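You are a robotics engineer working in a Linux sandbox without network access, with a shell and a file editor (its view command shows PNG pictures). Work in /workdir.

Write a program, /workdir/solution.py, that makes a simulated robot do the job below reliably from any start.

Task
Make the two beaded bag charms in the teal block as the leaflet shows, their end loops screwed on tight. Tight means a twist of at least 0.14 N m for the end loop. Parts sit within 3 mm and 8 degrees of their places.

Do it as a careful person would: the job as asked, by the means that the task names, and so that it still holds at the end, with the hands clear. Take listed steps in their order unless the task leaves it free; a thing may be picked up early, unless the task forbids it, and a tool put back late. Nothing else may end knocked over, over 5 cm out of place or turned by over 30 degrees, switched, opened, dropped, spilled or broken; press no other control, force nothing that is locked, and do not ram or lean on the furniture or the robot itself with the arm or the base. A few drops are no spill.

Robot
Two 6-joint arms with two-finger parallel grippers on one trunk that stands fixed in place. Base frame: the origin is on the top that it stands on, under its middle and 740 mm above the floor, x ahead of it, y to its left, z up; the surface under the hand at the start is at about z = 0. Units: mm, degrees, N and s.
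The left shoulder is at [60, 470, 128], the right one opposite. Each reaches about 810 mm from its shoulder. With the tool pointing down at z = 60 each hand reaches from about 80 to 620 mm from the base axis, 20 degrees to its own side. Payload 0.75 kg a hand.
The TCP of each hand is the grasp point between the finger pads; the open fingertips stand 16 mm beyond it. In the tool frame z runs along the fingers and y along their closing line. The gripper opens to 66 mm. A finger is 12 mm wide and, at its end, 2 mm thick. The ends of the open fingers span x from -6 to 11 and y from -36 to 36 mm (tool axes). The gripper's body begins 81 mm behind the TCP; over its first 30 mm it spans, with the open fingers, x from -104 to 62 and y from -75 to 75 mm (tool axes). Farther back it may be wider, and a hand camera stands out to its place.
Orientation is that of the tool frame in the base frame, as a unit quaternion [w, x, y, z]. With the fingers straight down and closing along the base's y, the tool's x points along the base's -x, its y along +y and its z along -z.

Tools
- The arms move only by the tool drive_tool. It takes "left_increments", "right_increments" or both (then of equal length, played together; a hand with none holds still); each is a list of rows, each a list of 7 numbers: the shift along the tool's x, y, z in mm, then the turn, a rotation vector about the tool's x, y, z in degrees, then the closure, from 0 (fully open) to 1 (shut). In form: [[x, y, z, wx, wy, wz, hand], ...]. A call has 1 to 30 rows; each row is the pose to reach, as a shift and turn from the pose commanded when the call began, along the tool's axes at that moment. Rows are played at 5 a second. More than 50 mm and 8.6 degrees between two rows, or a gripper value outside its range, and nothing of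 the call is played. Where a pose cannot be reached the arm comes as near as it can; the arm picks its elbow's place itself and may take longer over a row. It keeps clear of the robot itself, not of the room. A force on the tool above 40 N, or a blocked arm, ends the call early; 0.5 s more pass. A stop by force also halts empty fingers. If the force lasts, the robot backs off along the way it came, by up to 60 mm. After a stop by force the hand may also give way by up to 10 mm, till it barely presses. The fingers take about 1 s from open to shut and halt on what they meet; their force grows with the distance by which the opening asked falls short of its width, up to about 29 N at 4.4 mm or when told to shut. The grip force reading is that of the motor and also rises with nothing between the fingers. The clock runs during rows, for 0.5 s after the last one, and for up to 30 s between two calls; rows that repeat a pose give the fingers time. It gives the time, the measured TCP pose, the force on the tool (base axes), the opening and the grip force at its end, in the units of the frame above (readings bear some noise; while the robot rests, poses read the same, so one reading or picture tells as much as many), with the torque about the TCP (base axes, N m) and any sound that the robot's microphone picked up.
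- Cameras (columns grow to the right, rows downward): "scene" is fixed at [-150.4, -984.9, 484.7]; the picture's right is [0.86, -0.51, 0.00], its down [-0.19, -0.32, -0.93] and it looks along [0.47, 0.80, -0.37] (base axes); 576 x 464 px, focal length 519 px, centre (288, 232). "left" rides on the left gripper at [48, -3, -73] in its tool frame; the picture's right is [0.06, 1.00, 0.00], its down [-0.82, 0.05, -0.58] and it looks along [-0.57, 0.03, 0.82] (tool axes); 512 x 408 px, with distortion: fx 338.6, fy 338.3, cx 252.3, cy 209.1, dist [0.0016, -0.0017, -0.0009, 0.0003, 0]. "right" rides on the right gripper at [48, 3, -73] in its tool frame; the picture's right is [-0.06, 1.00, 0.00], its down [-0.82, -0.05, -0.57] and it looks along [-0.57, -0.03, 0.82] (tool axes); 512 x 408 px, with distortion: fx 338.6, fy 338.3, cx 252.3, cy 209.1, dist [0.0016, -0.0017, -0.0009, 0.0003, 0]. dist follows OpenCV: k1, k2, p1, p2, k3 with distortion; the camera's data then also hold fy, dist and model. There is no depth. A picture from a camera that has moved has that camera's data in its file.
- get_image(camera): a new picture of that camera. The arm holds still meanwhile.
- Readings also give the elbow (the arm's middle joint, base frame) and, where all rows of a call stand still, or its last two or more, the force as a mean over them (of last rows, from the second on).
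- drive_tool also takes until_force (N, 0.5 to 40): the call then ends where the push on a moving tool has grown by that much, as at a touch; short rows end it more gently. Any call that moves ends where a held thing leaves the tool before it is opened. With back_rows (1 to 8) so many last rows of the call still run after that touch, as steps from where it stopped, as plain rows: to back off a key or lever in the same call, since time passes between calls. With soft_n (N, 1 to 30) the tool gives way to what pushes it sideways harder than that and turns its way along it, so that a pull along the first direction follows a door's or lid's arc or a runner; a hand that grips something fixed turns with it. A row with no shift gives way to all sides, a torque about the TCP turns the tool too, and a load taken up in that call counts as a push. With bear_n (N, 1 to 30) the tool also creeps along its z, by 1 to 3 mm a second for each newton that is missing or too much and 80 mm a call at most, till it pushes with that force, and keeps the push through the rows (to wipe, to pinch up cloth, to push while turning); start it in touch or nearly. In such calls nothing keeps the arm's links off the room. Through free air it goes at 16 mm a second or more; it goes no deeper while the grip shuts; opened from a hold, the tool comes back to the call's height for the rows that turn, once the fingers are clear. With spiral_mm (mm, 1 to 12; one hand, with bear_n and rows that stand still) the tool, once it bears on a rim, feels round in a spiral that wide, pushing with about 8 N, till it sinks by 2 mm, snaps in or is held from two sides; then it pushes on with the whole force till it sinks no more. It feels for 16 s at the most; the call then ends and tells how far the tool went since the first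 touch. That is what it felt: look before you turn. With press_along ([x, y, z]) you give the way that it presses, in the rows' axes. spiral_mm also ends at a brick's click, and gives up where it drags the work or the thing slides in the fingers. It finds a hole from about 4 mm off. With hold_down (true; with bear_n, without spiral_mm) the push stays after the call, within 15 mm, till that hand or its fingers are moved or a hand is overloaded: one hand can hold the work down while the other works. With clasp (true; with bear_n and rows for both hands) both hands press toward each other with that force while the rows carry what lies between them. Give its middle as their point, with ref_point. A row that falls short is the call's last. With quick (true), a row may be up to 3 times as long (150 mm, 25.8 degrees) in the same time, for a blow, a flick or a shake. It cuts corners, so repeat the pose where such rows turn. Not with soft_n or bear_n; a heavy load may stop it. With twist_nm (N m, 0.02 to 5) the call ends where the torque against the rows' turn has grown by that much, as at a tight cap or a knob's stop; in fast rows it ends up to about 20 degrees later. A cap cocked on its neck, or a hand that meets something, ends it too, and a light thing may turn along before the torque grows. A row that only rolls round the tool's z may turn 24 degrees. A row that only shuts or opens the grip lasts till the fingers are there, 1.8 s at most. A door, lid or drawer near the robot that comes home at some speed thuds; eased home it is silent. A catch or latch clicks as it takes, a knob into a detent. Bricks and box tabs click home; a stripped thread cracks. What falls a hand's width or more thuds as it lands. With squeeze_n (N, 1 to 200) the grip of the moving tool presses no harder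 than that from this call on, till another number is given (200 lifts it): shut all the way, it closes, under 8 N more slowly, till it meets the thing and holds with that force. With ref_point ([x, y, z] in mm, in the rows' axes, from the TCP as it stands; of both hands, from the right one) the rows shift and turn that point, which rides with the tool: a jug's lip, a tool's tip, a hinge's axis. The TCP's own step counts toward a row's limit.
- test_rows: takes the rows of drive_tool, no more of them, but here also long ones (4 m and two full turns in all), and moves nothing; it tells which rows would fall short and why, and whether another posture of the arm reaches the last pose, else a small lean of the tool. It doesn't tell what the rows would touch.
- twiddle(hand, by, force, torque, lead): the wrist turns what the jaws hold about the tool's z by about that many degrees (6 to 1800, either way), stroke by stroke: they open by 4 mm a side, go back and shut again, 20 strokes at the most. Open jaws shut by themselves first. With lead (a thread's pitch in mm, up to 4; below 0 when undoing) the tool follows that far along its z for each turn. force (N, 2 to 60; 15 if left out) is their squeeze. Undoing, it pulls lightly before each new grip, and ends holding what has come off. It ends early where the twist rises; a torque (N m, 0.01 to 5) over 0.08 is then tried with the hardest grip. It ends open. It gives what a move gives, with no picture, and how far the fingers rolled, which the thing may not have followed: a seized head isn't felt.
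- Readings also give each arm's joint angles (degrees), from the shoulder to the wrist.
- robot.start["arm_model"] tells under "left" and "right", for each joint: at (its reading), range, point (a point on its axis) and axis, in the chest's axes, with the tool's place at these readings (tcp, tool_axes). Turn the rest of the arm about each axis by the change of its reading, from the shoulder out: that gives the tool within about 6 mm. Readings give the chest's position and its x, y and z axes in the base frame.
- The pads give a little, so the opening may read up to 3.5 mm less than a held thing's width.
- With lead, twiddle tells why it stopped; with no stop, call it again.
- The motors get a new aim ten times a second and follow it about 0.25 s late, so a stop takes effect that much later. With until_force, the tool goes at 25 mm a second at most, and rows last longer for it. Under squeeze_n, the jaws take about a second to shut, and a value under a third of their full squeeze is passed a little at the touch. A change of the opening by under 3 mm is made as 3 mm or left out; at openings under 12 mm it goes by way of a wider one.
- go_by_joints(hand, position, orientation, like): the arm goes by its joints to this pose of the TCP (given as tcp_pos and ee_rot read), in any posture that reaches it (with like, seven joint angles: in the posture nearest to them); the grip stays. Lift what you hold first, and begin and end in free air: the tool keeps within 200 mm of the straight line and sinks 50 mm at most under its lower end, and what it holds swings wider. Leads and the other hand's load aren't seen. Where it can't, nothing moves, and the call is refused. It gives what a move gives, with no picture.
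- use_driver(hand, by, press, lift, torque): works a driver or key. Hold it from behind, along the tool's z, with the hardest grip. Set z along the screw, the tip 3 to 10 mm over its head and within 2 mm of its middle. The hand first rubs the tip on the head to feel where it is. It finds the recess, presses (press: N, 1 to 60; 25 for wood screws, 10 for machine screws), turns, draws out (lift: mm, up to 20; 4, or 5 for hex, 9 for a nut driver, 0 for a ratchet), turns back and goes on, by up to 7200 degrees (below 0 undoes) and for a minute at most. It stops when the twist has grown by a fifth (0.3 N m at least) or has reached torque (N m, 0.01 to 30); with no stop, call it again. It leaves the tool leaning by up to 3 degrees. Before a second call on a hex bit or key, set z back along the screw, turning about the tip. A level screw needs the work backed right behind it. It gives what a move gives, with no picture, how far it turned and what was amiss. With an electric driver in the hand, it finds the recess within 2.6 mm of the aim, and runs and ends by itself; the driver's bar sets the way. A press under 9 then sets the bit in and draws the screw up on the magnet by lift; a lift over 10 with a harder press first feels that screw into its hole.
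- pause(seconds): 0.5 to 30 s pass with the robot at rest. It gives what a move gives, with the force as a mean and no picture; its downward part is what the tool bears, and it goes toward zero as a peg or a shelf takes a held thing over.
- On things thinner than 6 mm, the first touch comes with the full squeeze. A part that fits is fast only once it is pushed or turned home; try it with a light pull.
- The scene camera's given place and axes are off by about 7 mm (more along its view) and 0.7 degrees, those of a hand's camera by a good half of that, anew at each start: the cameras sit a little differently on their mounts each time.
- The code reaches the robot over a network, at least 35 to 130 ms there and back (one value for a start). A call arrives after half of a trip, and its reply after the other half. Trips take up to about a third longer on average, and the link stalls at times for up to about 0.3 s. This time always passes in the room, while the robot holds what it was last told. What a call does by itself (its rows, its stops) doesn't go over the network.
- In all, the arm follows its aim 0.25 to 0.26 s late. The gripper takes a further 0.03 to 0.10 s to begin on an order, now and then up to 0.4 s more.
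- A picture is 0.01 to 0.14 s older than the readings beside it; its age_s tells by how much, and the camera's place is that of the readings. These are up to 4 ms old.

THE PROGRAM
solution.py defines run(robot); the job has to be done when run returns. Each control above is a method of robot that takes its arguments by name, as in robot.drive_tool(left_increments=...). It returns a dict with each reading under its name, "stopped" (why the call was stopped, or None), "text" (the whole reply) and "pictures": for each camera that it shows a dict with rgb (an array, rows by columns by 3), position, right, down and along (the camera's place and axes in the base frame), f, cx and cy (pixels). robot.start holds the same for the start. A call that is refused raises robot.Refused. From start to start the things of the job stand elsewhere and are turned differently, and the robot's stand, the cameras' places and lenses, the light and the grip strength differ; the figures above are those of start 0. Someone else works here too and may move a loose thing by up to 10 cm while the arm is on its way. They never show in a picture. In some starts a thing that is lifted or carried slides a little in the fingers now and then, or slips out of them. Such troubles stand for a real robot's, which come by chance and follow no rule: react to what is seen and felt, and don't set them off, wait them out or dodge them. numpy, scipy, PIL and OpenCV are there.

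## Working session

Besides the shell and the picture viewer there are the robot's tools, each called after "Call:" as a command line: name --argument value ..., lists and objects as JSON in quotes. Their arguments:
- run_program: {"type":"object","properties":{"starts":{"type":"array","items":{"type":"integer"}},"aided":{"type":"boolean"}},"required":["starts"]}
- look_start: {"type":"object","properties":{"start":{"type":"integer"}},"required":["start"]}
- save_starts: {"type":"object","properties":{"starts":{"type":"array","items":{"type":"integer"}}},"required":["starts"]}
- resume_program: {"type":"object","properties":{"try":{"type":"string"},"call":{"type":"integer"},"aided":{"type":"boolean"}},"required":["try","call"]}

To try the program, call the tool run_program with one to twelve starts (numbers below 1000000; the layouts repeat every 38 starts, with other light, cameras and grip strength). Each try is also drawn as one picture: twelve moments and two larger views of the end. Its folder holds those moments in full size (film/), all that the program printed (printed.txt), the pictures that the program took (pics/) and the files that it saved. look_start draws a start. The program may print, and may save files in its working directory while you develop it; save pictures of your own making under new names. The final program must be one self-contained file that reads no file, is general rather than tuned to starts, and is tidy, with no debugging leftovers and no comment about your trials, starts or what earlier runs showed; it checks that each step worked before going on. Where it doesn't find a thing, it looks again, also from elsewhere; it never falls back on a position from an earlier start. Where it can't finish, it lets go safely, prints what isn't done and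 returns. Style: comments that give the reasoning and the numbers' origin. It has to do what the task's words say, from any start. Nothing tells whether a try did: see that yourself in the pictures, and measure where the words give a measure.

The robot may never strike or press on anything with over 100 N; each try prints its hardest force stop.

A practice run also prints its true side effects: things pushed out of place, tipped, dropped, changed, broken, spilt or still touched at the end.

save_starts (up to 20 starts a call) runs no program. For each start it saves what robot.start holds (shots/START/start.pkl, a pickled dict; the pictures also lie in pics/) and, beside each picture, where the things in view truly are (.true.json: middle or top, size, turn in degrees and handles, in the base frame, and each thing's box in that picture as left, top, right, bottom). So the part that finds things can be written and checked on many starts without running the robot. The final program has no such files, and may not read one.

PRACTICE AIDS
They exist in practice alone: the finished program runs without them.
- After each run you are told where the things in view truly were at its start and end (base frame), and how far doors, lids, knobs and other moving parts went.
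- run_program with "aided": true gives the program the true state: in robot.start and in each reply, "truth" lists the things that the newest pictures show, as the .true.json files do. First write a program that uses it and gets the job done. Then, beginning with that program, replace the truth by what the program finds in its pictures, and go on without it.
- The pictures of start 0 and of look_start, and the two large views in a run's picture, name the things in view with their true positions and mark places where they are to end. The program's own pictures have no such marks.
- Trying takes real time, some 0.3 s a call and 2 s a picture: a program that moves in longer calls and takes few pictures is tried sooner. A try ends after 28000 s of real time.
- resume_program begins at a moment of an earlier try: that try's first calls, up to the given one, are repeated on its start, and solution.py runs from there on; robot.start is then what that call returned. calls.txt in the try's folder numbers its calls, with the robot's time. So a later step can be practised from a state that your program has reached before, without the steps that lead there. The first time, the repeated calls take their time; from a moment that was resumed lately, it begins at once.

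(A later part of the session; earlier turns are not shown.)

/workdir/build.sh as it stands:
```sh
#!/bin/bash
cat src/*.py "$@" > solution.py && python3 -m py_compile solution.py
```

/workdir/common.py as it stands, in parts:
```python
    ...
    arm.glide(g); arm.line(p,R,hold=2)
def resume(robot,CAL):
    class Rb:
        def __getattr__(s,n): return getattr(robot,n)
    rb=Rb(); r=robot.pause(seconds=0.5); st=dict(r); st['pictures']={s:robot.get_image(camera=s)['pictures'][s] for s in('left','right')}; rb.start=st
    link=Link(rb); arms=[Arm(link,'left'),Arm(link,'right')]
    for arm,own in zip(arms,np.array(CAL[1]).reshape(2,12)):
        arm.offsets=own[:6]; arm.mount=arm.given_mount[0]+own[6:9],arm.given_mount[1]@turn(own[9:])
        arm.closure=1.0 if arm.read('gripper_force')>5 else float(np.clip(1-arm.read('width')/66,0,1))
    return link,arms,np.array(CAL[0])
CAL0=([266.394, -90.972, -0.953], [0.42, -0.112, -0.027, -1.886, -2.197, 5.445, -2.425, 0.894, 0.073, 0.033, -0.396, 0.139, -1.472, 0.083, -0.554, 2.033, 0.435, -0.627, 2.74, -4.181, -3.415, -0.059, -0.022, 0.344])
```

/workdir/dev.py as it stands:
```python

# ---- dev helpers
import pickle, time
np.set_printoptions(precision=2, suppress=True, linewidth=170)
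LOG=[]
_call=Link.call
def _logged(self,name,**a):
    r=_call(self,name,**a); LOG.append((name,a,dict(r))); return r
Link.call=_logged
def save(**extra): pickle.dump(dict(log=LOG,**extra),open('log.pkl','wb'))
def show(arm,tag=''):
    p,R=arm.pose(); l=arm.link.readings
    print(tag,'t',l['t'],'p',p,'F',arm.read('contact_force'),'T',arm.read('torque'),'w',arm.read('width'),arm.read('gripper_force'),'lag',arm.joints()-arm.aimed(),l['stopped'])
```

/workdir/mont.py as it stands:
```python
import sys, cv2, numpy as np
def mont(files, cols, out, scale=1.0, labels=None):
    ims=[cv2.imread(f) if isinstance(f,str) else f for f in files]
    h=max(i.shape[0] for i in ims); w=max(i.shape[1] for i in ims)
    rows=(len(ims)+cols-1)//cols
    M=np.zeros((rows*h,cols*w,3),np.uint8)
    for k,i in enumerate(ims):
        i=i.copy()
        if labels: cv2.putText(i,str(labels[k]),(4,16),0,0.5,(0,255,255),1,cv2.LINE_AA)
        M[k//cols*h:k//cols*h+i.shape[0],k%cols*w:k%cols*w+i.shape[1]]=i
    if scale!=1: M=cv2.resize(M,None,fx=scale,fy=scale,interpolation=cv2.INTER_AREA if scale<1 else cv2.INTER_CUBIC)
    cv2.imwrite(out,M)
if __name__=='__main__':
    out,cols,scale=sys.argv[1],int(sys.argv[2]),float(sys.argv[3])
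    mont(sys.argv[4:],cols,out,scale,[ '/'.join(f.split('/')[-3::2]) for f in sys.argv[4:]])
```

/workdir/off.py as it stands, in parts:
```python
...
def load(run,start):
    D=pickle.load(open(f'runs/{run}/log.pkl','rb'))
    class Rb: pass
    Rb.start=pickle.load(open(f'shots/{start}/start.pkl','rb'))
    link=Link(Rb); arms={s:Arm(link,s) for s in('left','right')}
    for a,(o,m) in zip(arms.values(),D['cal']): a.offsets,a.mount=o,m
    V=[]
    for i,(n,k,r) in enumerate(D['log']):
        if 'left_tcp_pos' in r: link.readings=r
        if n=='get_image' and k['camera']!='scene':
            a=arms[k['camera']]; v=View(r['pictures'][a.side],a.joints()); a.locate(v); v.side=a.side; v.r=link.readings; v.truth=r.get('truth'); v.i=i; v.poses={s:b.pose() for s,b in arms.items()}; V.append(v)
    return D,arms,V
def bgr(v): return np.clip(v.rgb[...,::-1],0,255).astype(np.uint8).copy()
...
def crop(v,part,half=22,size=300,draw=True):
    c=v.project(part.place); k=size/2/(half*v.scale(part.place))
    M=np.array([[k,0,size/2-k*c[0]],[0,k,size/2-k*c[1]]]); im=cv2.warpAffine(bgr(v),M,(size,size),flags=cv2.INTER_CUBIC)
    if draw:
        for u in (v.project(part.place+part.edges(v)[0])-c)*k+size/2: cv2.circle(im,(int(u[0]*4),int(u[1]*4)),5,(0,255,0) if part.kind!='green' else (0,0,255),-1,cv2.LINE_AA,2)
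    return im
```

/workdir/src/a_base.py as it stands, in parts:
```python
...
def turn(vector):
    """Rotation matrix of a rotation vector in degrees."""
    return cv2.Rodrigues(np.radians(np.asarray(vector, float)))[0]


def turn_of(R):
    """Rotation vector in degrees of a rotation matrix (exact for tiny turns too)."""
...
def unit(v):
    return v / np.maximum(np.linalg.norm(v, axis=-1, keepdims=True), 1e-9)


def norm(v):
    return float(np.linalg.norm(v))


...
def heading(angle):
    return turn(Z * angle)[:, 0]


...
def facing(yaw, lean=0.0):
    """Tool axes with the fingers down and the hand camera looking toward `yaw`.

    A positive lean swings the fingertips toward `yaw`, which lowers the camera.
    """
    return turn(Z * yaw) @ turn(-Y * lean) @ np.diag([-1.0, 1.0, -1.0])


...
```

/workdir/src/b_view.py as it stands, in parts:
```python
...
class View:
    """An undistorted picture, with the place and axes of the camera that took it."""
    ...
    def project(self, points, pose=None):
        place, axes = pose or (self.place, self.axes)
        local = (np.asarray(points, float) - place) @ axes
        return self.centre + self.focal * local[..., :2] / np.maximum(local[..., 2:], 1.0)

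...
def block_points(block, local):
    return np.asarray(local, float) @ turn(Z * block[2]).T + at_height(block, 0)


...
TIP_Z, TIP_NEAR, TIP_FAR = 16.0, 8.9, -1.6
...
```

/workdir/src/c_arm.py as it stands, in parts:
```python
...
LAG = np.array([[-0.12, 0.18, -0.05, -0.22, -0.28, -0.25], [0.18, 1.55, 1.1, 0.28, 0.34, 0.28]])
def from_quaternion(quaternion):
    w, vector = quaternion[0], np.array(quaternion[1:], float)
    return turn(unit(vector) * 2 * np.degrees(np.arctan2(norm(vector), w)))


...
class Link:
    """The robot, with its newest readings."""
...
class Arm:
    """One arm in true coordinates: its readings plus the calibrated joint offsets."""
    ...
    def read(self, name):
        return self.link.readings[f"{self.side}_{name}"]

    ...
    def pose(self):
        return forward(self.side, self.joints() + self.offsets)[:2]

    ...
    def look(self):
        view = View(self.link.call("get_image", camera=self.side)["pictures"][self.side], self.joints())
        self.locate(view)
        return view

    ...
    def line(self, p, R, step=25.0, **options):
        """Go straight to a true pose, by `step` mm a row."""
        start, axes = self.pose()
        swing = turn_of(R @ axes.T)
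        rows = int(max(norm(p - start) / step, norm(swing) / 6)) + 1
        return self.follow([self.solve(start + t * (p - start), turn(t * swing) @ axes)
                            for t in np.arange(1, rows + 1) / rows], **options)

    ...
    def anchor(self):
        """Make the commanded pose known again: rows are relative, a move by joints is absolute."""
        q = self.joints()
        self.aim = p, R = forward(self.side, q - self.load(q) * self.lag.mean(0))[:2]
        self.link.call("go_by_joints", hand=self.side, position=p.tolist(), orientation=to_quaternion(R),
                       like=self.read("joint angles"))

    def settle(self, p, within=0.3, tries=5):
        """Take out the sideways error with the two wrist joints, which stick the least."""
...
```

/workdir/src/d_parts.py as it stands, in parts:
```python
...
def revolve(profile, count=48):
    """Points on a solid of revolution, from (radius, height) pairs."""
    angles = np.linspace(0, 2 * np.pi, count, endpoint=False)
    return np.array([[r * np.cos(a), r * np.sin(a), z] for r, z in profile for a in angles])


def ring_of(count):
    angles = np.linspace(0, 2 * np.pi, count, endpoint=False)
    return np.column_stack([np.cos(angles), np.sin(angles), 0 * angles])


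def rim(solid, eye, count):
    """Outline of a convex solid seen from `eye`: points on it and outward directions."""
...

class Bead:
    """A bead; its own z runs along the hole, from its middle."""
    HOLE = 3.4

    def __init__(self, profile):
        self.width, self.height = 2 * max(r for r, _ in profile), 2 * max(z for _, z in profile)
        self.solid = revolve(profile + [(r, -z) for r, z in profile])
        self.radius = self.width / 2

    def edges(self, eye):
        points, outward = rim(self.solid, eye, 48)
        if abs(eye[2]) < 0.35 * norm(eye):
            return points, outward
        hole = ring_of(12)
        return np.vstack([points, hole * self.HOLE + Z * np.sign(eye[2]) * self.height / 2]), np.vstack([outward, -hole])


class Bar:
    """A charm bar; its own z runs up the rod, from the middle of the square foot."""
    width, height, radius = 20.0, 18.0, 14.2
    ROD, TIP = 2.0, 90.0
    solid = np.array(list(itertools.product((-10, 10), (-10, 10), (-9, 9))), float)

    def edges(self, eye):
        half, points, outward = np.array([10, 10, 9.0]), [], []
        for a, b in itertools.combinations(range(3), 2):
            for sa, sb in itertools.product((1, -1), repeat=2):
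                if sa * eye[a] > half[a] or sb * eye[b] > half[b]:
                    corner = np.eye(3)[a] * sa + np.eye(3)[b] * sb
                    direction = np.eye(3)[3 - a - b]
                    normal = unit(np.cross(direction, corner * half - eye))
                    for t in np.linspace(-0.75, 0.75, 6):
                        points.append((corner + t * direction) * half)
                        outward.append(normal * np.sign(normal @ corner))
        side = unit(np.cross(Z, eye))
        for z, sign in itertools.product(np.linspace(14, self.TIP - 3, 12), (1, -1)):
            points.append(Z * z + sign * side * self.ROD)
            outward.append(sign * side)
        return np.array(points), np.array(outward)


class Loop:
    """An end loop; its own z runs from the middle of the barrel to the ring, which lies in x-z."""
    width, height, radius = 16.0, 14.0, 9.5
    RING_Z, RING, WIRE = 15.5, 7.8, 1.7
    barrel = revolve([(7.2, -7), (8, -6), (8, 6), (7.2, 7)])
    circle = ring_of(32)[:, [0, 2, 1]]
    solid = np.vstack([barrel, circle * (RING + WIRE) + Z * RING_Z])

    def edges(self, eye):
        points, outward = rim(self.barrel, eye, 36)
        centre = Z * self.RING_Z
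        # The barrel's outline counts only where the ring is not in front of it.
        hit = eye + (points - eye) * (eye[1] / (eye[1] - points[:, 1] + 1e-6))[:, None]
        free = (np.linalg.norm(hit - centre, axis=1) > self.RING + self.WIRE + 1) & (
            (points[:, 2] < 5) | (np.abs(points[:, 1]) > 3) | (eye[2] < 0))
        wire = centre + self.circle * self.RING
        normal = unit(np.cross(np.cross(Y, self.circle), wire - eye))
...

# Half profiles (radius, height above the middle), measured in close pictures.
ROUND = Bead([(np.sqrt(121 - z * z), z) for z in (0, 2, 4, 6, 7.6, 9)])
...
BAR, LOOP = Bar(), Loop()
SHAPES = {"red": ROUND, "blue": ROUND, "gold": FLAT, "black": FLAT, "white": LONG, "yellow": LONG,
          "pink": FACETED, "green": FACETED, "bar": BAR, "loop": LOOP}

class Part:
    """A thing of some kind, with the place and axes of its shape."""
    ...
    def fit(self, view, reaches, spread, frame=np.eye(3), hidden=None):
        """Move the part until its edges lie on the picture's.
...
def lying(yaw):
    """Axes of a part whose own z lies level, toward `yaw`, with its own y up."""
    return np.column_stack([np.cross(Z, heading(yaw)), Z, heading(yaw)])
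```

View /workdir/tmp/m.png

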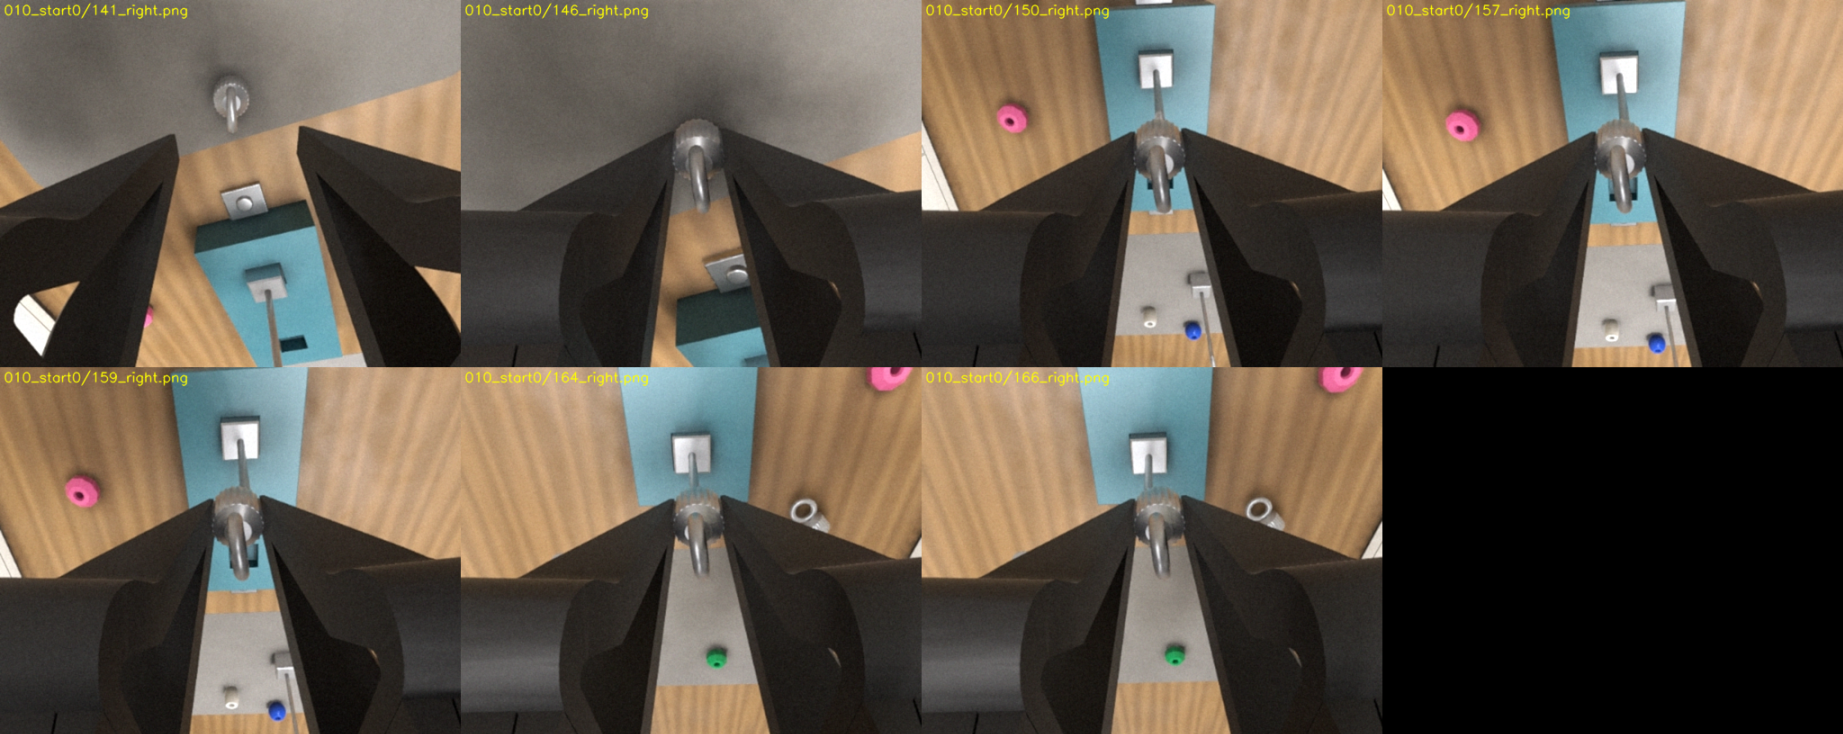

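View /workdir/runs/010_start0/film.png

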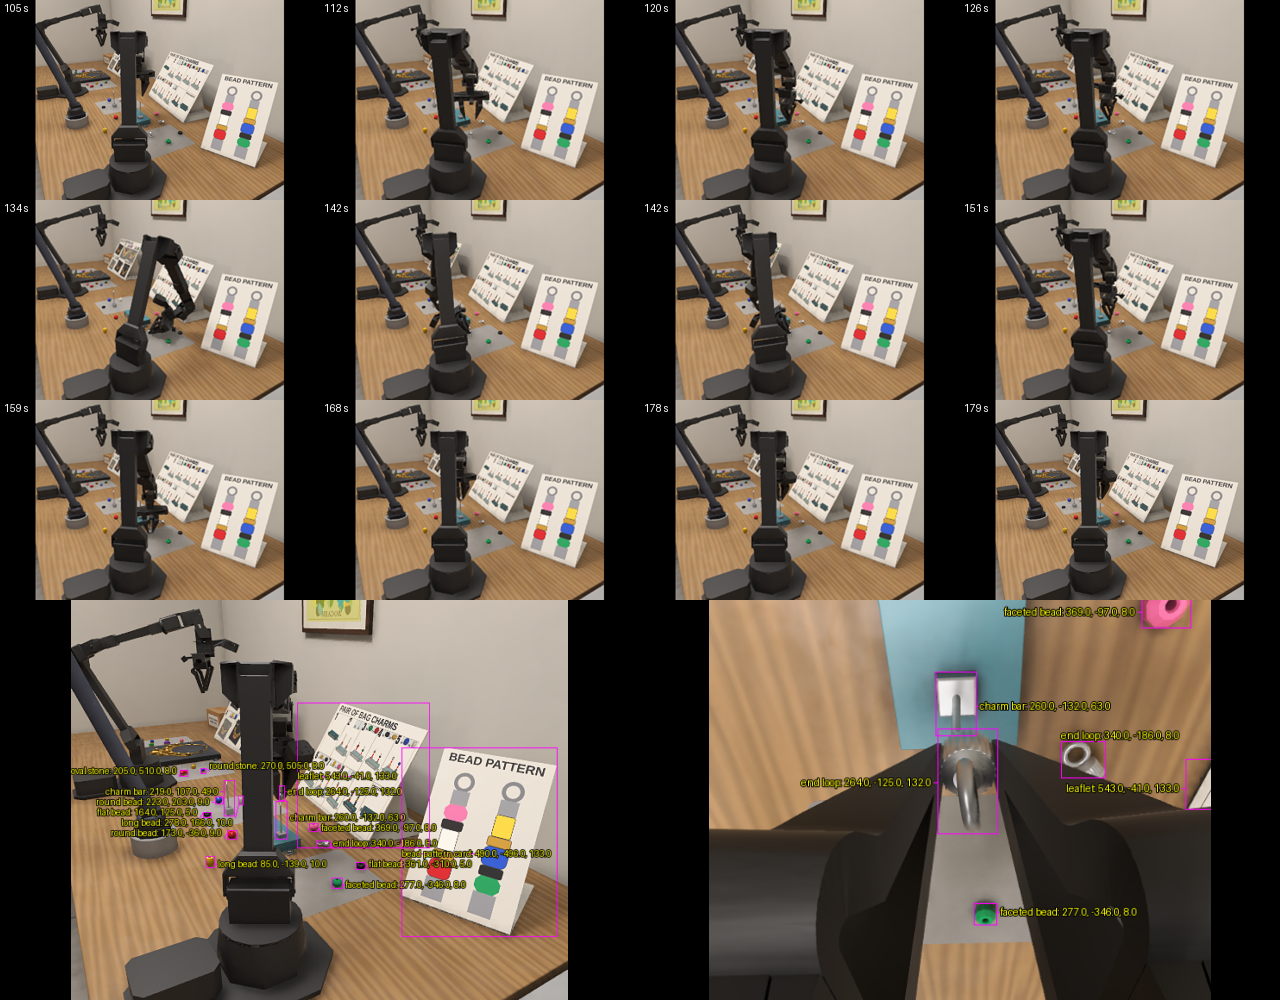

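```bash
cd /workdir
python3 - <<'EOF'
s=open('/workdir/off.py').read()
s=s.replace("D=pickle.load(open(f'runs/{run}/log.pkl','rb'))","D=pickle.load(open(f'runs/{run}/log.pkl','rb'))")
EOF
cat > a11.py <<'EOF'
exec(open('off.py').read())
D,arms,V=load('009_start0',0); D2,_,V2=load('010_start0',0)
ims=[]
def z(v,c,h=75):
    im=bgr(v)[c[1]-h:c[1]+h,c[0]-h:c[0]+h]; im=(255*(im/255.)**0.8).astype(np.uint8); return cv2.resize(im,(480,480),interpolation=cv2.INTER_CUBIC)
for v,c in [(V[0],(258,75)),(V[1],(262,140)),(V[4],(270,160)),(V[5],(262,160)),(V[6],(262,160)),(V2[1],(262,180)),(V2[2],(262,180)),(V2[5],(262,170))]: ims.append(z(v,c))
mont(ims,4,'tmp/m.png')
EOF
python3 a11.py
```

```text
(no output)
```

View /workdir/tmp/m.png

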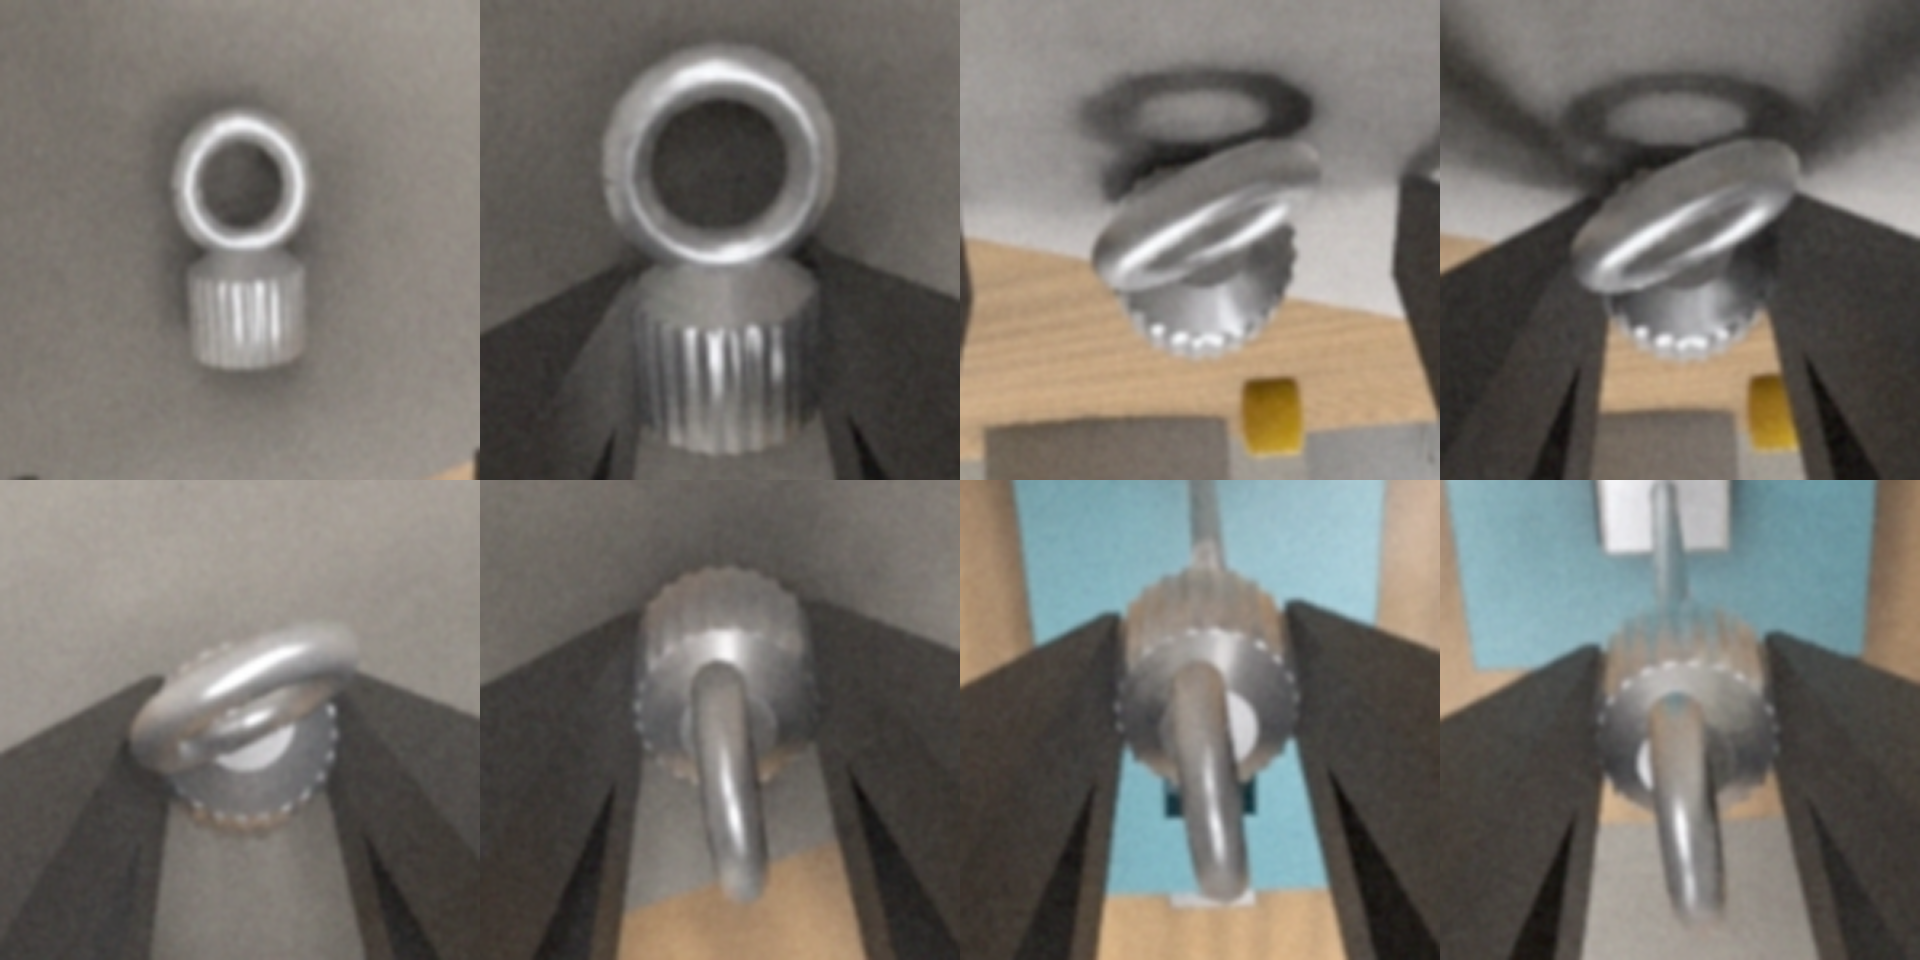

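```bash
cd /workdir && python3 - <<'EOF'
s=open('src/d_parts.py').read()
old=s[s.index("class Bar:"):s.index("# Half profiles")]
new='''class Bar:
    """A charm bar; its own z runs up the rod, from the middle of the square foot."""
    width, height, radius = 20.0, 18.0, 14.2
    ROD, TIP = 2.0, 90.0
    solid = np.array(list(itertools.product((-10, 10), (-10, 10), (-9, 9))), float)
    end = revolve([(ROD, TIP - 6), (ROD, TIP - 1), (ROD - 0.7, TIP)], 24)

    def rod_edges(self, eye, lowest):
        side = unit(np.cross(Z, eye))
        heights = np.arange(self.TIP - 7, lowest, -6.0)
        outward = np.repeat([side, -side], len(heights), axis=0)
        end, end_outward = rim(self.end, eye, 16)
        top = end[:, 2] > self.TIP - 4
        return (np.vstack([outward * self.ROD + np.tile(heights, 2)[:, None] * Z, end[top]]),
                np.vstack([outward, end_outward[top]]))

    def edges(self, eye):
        half, points, outward = np.array([10, 10, 9.0]), [], []
        for a, b in itertools.combinations(range(3), 2):
            for sa, sb in itertools.product((1, -1), repeat=2):
                if sa * eye[a] > half[a] or sb * eye[b] > half[b]:
                    corner = np.eye(3)[a] * sa + np.eye(3)[b] * sb
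                    direction = np.eye(3)[3 - a - b]
                    normal = unit(np.cross(direction, corner * half - eye))
                    for t in np.linspace(-0.75, 0.75, 6):
                        points.append((corner + t * direction) * half)
                        outward.append(normal * np.sign(normal @ corner))
        rod, rod_outward = self.rod_edges(eye, 13)
        return np.vstack([points, rod]), np.vstack([outward, rod_outward])


class Loop:
    """An end loop; its own z runs from the middle of the barrel to the ring, which lies in x-z."""
    width, height, radius = 16.0, 12.0, 9.5
    RING_Z, RING, WIRE = 16.5, 7.5, 2.0
    solid = revolve([(7.6, -6), (8, -5.5), (8, 6), (4, 9)])
    circle = ring_of(32)[:, [0, 2, 1]]

    def edges(self, eye):
        points, outward = rim(self.solid, eye, 36)
        # The crease between the barrel and its cone shows on the side toward the eye.
        crease = ring_of(24)
        crease = crease[(crease @ eye > 12) & ((crease * 8 + Z * 6 - eye) @ Z < 0)]
        points = np.vstack([points, crease * 8 + Z * 6])
        outward = np.vstack([outward, unit(np.cross(np.cross(Z, crease), crease * 8 + Z * 6 - eye))])
        wire = Z * self.RING_Z + self.circle * self.RING
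        normal = unit(np.cross(np.cross(Y, self.circle), wire - eye))
        free = wire[:, 2] > 11
        points = np.vstack([points, (wire + normal * self.WIRE)[free], (wire - normal * self.WIRE)[free]])
        outward = np.vstack([outward, normal[free], -normal[free]])
        shown = ~(behind(points, eye, wire, self.WIRE - 0.15) | behind(points, eye, np.array([[0, 0, 0.0]]), 7.0))
        return points[shown], outward[shown]


'''
s=s.replace(old,new)
s=s.replace('''class Bead:''','''def behind(points, eye, centres, radius):
    """Which points are hidden from `eye` by balls about the centres."""
    rays = unit(points - eye)
    along = rays @ (centres - eye).T
    aside = np.sum((centres - eye) ** 2, 1) - along ** 2
    return np.any((aside < radius ** 2) & (along < np.linalg.norm(points - eye, axis=1)[:, None] - 1), axis=1)


class Bead:''')
open('src/d_parts.py','w').write(s)
EOF
cat > a11.py <<'EOF'
exec(open('off.py').read())
D,arms,V=load('009_start0',0); D2,_,V2=load('010_start0',0)
ims=[]
def go(v,part,spread,frame=np.eye(3),reaches=(8,6,3,2)):
    m=part.fit(v,reaches,np.array(spread,float),frame); p,A=v.tool
    print(round(m,2),part.place,'own',A.T@(part.place-p),part.axes[:,0],part.axes[:,2]); ims.append(crop(v,part,26,480))
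go(V[0],Part('loop',[250.5,-256,8],lying(-111)),[3,3,.5,5,5,5])
go(V[1],Part('loop',[250.5,-256,8],lying(-111)),[3,3,1,5,5,5])
go(V[4],Part('loop',[253,-242,8],turn(heading(-39)*28)@lying(-39)),[3,3,1,5,5,5])
go(V[9],Part('loop',[254,-240,6],turn(Z*75)),[3,3,.3,.2,.2,5])
go(V2[0],Part('loop',[254,-240,6],turn(Z*75)),[3,3,.3,.2,.2,5])
for v in (V2[1],V2[2],V2[5]):
    p,A=v.tool; go(v,Part('loop',p+A@[3,0,11.3],A@np.diag([-1.,1,-1])),[2,.2,.7,1,1,5],A)
mont(ims,4,'tmp/m.png')
EOF
python3 a11.py
```

```text
0.84 [ 251.03 -254.96    8.29] own [ 2.04 -0.68 82.44] [ 0.93 -0.36 -0.09] [-0.37 -0.93 -0.03]
0.88 [ 252.25 -255.07    8.16] own [ 2.42 -0.87  9.13] [ 0.93 -0.35  0.05] [-0.35 -0.94 -0.01]
0.75 [ 250.63 -240.97    7.2 ] own [ 1.73  1.31 15.13] [0.54 0.72 0.43] [ 0.8  -0.61  0.02]
0.58 [ 254.32 -238.45    5.71] own [-2.86 -1.39 89.38] [-0.07  1.    0.  ] [ 0. -0.  1.]
0.84 [ 255.1  -239.75    5.94] own [ 3.63 -2.98 64.69] [0.27 0.96 0.  ] [-0. -0.  1.]
0.57 [ 258.27 -240.16    4.96] own [ 3.92 -1.4  12.33] [ 0.42  0.91 -0.01] [-0.03  0.02  1.  ]
0.6 [ 268.72 -134.96  139.25] own [ 3.51 -1.42 12.48] [ 0.11  0.99 -0.02] [-0.03  0.02  1.  ]
0.61 [ 267.11 -126.44  114.72] own [ 3.4  -1.3  12.65] [ 0.01 -1.    0.01] [0.03 0.01 1.  ]
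```

View /workdir/tmp/m.png

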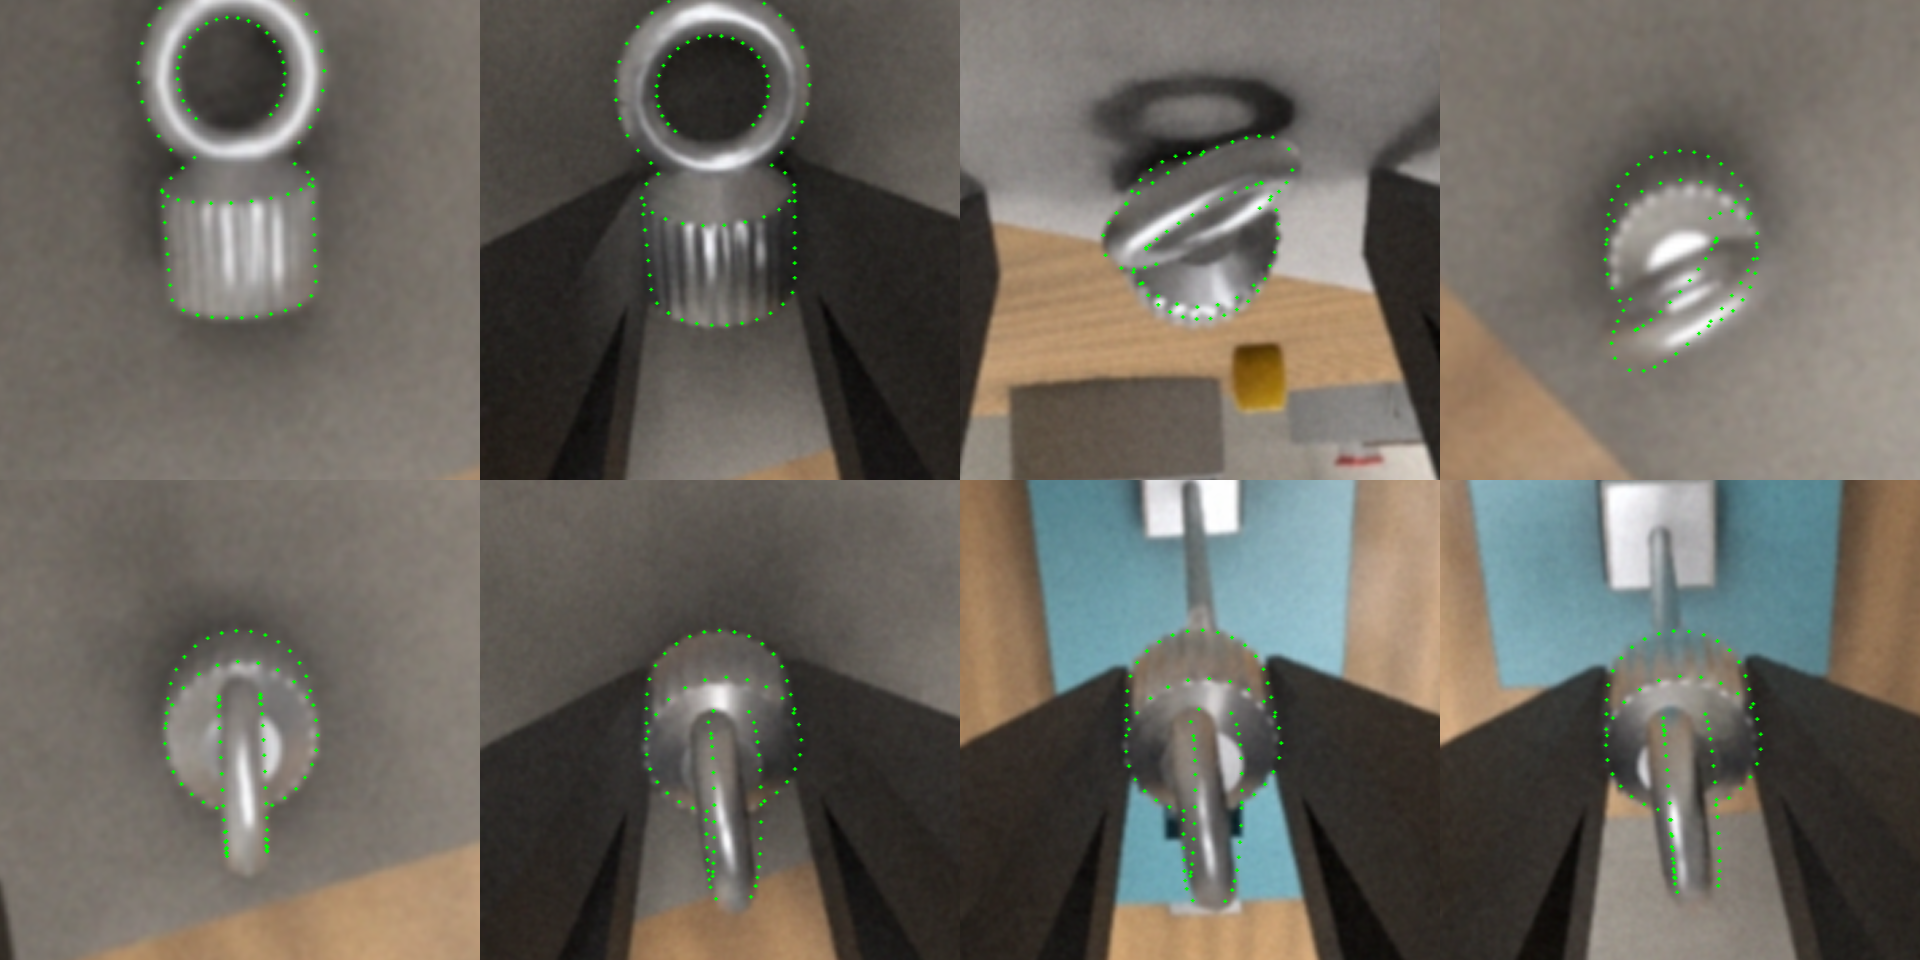

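```bash
cd /workdir && cat > a12.py <<'EOF'
exec(open('off.py').read())
ims=[]
for run,ks in (('008_start0',[-9,-7,-6,-1]),('009_start0',[0,1,5,9]),('010_start0',[0,1,2,5])):
    D,arms,V=load(run,0); a=arms['right']; print(run,a.given_mount[0],a.mount[0],turn_of(a.given_mount[1].T@a.mount[1]))
    for n,k,r in D['log']:
        if 'right_tcp_pos' in r: last=r
        if n=='get_image' and k['camera']=='right':
            R=from_quaternion(last['right_ee_rot']); pic=r['pictures']['right']; v=View(pic); g=R.T@(v.place-last['right_tcp_pos']); print('   ',g,turn_of(a.given_mount[1].T@R.T@v.axes),end='')
    print()
    for k in ks:
        v=V[k]; w=v.r['right_width']; im=cv2.resize(bgr(v)[110:230,120:420],None,fx=2,fy=2,interpolation=cv2.INTER_CUBIC); im=(255*(im/255.)**0.7).astype(np.uint8)
        for u in v.project([[t,s*w/2,16] for t in (TIP_FAR,TIP_NEAR) for s in(1,-1)],a.mount): cv2.circle(im,(int((u[0]-120+.25)*2),int((u[1]-110+.25)*2)),2,(0,255,0),-1)
        ims.append(im)
mont(ims,3,'tmp/m.png')
EOF
python3 a12.py
```

```text
008_start0 [ 47.62   3.82 -72.37] [ 50.36  -0.36 -75.78] [-0.06 -0.02  0.34]
    [ 47.03   3.84 -72.45] [-0.11 -0.06 -0.08]    [ 46.93   3.13 -72.21] [-0.09 -0.03  0.04]    [ 47.42   3.02 -72.26] [-0.04 -0.01  0.01]    [ 47.75   3.41 -72.49] [-0.1   0.12  0.09]    [ 47.82   3.59 -72.42] [-0.   -0.    0.04]    [ 47.53   3.63 -72.4 ] [-0.12 -0.07 -0.01]    [ 47.2    3.13 -72.27] [-0.06 -0.05 -0.02]    [ 46.94   2.56 -72.45] [ 0.13  0.08 -0.  ]    [ 46.92   2.1  -72.49] [ 0.11  0.07 -0.  ]    [ 47.37   2.49 -72.34] [-0.03 -0.01  0.02]    [ 47.11   2.49 -72.4 ] [-0.03  0.04 -0.06]    [ 47.21   2.25 -72.44] [0.   0.06 0.09]    [ 47.07   2.92 -72.21] [-0.02 -0.02 -0.02]    [ 47.06   2.78 -72.21] [-0.06 -0.06  0.  ]    [ 46.94   2.88 -72.27] [-0.07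  0.    0.05]    [ 47.06   3.05 -72.34] [-0.04 -0.1   0.03]    [ 46.77   3.06 -72.45] [-0.02  0.04  0.06]    [ 46.98   3.06 -72.48] [-0.01 -0.02 -0.12]
009_start0 [ 47.62   3.82 -72.37] [ 49.88  -1.43 -75.53] [-0.14  0.02  0.29]
    [ 47.18   3.23 -72.34] [ 0.    0.01 -0.06]    [ 46.91   3.15 -72.35] [ 0.06 -0.04  0.01]    [ 47.11   2.46 -72.58] [ 0.02 -0.    0.05]    [ 47.79   2.24 -72.12] [ 0.03  0.14 -0.02]    [ 47.91   1.97 -72.55] [0.03 0.   0.01]    [ 47.63   2.16 -72.34] [0.06 0.14 0.04]    [ 47.01   2.4  -72.96] [ 0.02 -0.01 -0.03]    [ 46.75   2.4  -72.75] [0.05 0.04 0.03]    [ 47.06   2.52 -72.76] [-0.03  0.02  0.06]    [ 47.04   2.19 -72.32] [0.06 0.06 0.02]
010_start0 [ 47.62   3.82 -72.37] [ 50.18  -1.87 -75.59] [-0.05 -0.03  0.31]
    [ 47.15   3.21 -72.48] [-0.1  -0.04  0.03]    [ 47.14   2.95 -72.28] [-0.01  0.02 -0.03]    [ 46.95   3.09 -72.36] [ 0.01 -0.04 -0.02]    [ 46.74   3.03 -72.27] [-0.2  -0.04  0.08]    [ 47.04   2.69 -72.39] [-0.01 -0.01  0.03]    [ 48.55   2.78 -72.11] [-0.13  0.1  -0.03]    [ 48.25   2.78 -72.34] [0.01 0.13 0.03]
```

View /workdir/tmp/m.png

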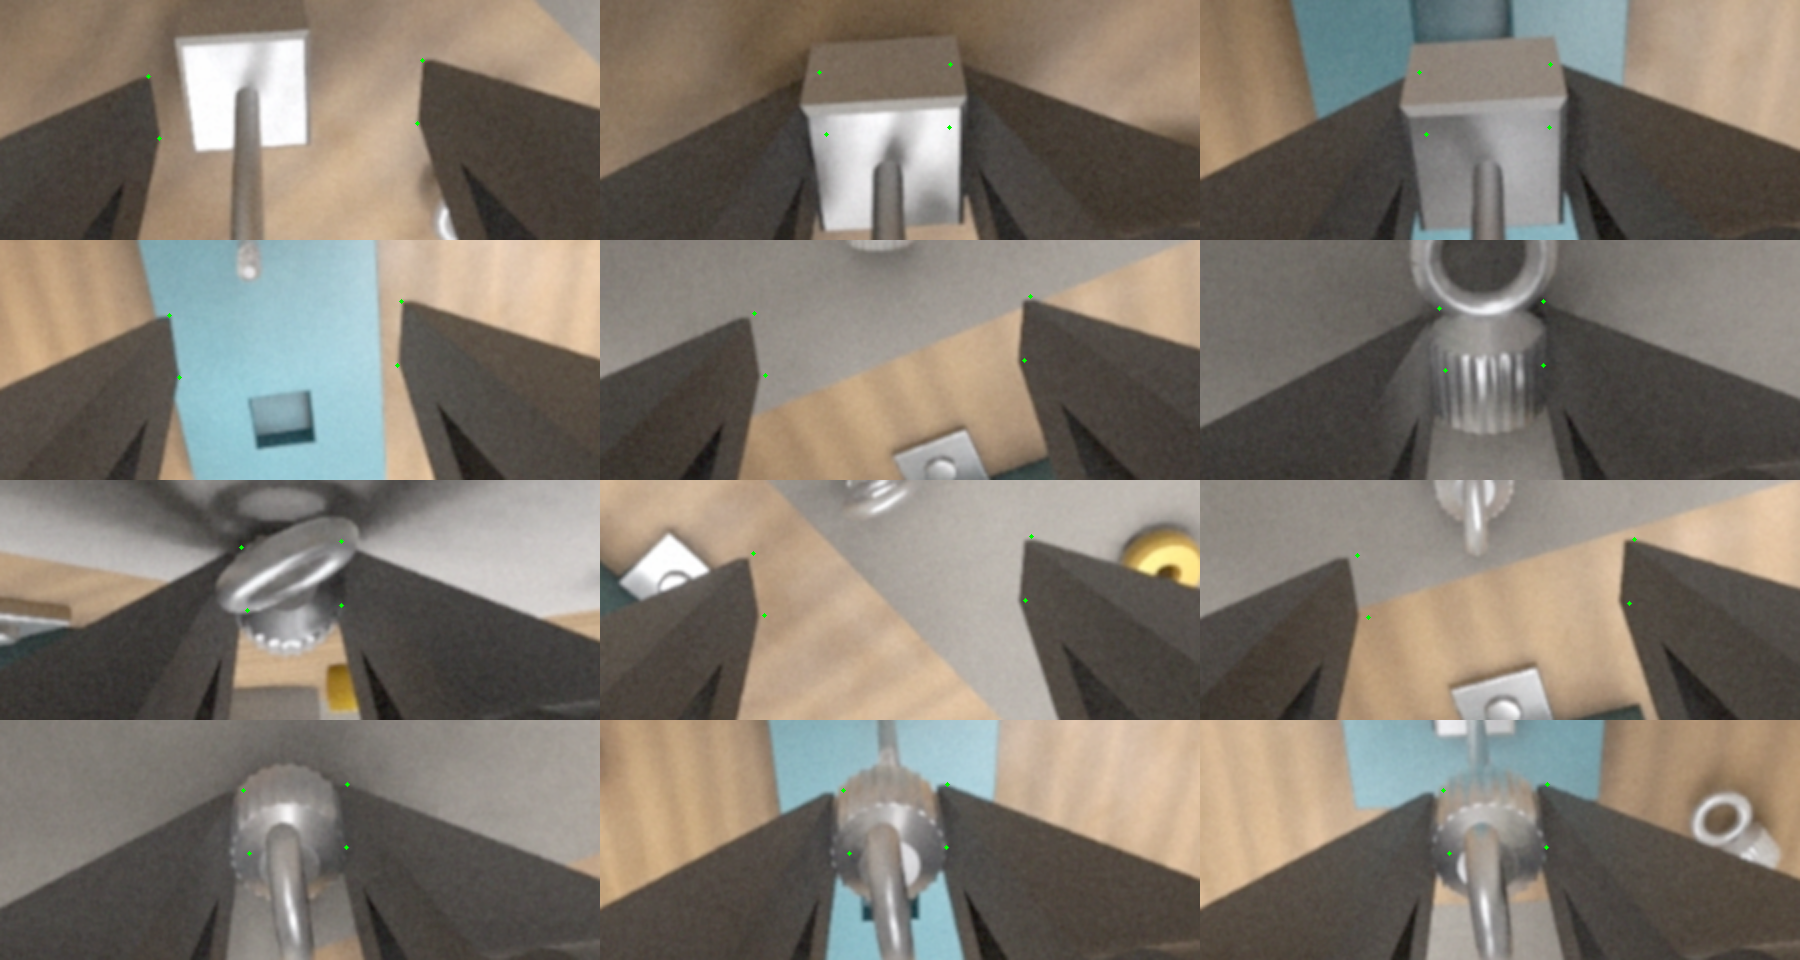

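```bash
cd /workdir && python3 - <<'EOF'
exec(open('off.py').read())
D=pickle.load(open('runs/008_start0/log.pkl','rb'))
cal=[(np.round(o,4).tolist(),np.round(m[0],3).tolist(),np.round(turn_of(m[1]),4).tolist()) for o,m in D['cal']]
s=open('common.py').read()
s=s[:s.index('def resume')]+'''def resume(robot,CAL):
    class Rb:
        def __getattr__(s,n): return getattr(robot,n)
    rb=Rb(); r=robot.pause(seconds=0.5); st=dict(r); st['pictures']={s:robot.get_image(camera=s)['pictures'][s] for s in('left','right')}; rb.start=st
    link=Link(rb); arms=[Arm(link,'left'),Arm(link,'right')]
    for arm,(o,m,t) in zip(arms,CAL[1]):
        arm.offsets=np.array(o); arm.mount=np.array(m),turn(t)
        arm.closure=1.0 if arm.read('gripper_force')>5 else float(np.clip(1-arm.read('width')/66,0,1))
    return link,arms,np.array(CAL[0])
CAL0=%r
'''%((np.round(D['block'],3).tolist(),cal),)
open('common.py','w').write(s)
s=open('src/d_parts.py').read()
s=s.replace('''class Loop:''','''class Rod(Bar):
    """The end of a bar that stands above any beads."""

    def edges(self, eye):
        return self.rod_edges(eye, self.TIP - 26)


class Loop:''').replace('''"bar": BAR, "loop": LOOP}''','''"bar": BAR, "loop": LOOP, "rod": Rod()}''')
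open('src/d_parts.py','w').write(s)
EOF
cat > e7.py <<'EOF'
def run(robot):
    link,arms,b=resume(robot,CAL0); L,arm=arms
    try:
        arm.anchor()
        own=Part('loop',[3,0,11.8],np.diag([-1.,1,-1]))
        tip=block_points(b,[0,-42,113]); R=facing(90)
        arm.line(tip+Z*(6+40)-R@own.place,R,hold=2); v=arm.look(); p,A=v.tool
        loop=Part('loop',p+A@own.place,A@own.axes)
        print('fit',loop.fit(v,(8,6,3,2),np.array([2,.3,.7,1,1,5]),A)); print('own',A.T@(loop.place-p),turn_of(A.T@loop.axes@own.axes.T))
        own=Part('loop',A.T@(loop.place-p),A.T@loop.axes)
        rod=Part('rod',tip-Z*90,np.eye(3)); print('rod',rod.fit(v,(6,4,2,2),np.array([1.5,1.5,.2,.05,.05,.05])),rod.place)
        tip=rod.place+rod.axes[:,2]*90
        g=tip+Z*(6+3)-R@own.place
        arm.line(g+Z*6,R,step=10,free=True); arm.line(g,R,step=3); print(arm.settle(g)); show(arm,'over'); print(arm.pose()[0]-g)
        for d in (3,5,7,9):
            arm.line(g-Z*d,R,step=3); print(d,arm.pose()[0]-g); show(arm,'on')
        arm.look()
        for k in range(4):
            R=facing(90-45*(k+1)); g=tip+Z*9-R@own.place
            arm.line(g-Z*9,R,hold=1); print(arm.pose()[0]-g); show(arm,'turn')
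        arm.look()
        arm.line(g-Z*2,R); print(arm.pose()[0]-g); show(arm,'pull'); arm.look()
    finally:
        save(cal=[(a.offsets,a.mount) for a in arms],block=b)
EOF
./build.sh dev.py common.py e7.py
```

```text
(no output)
```

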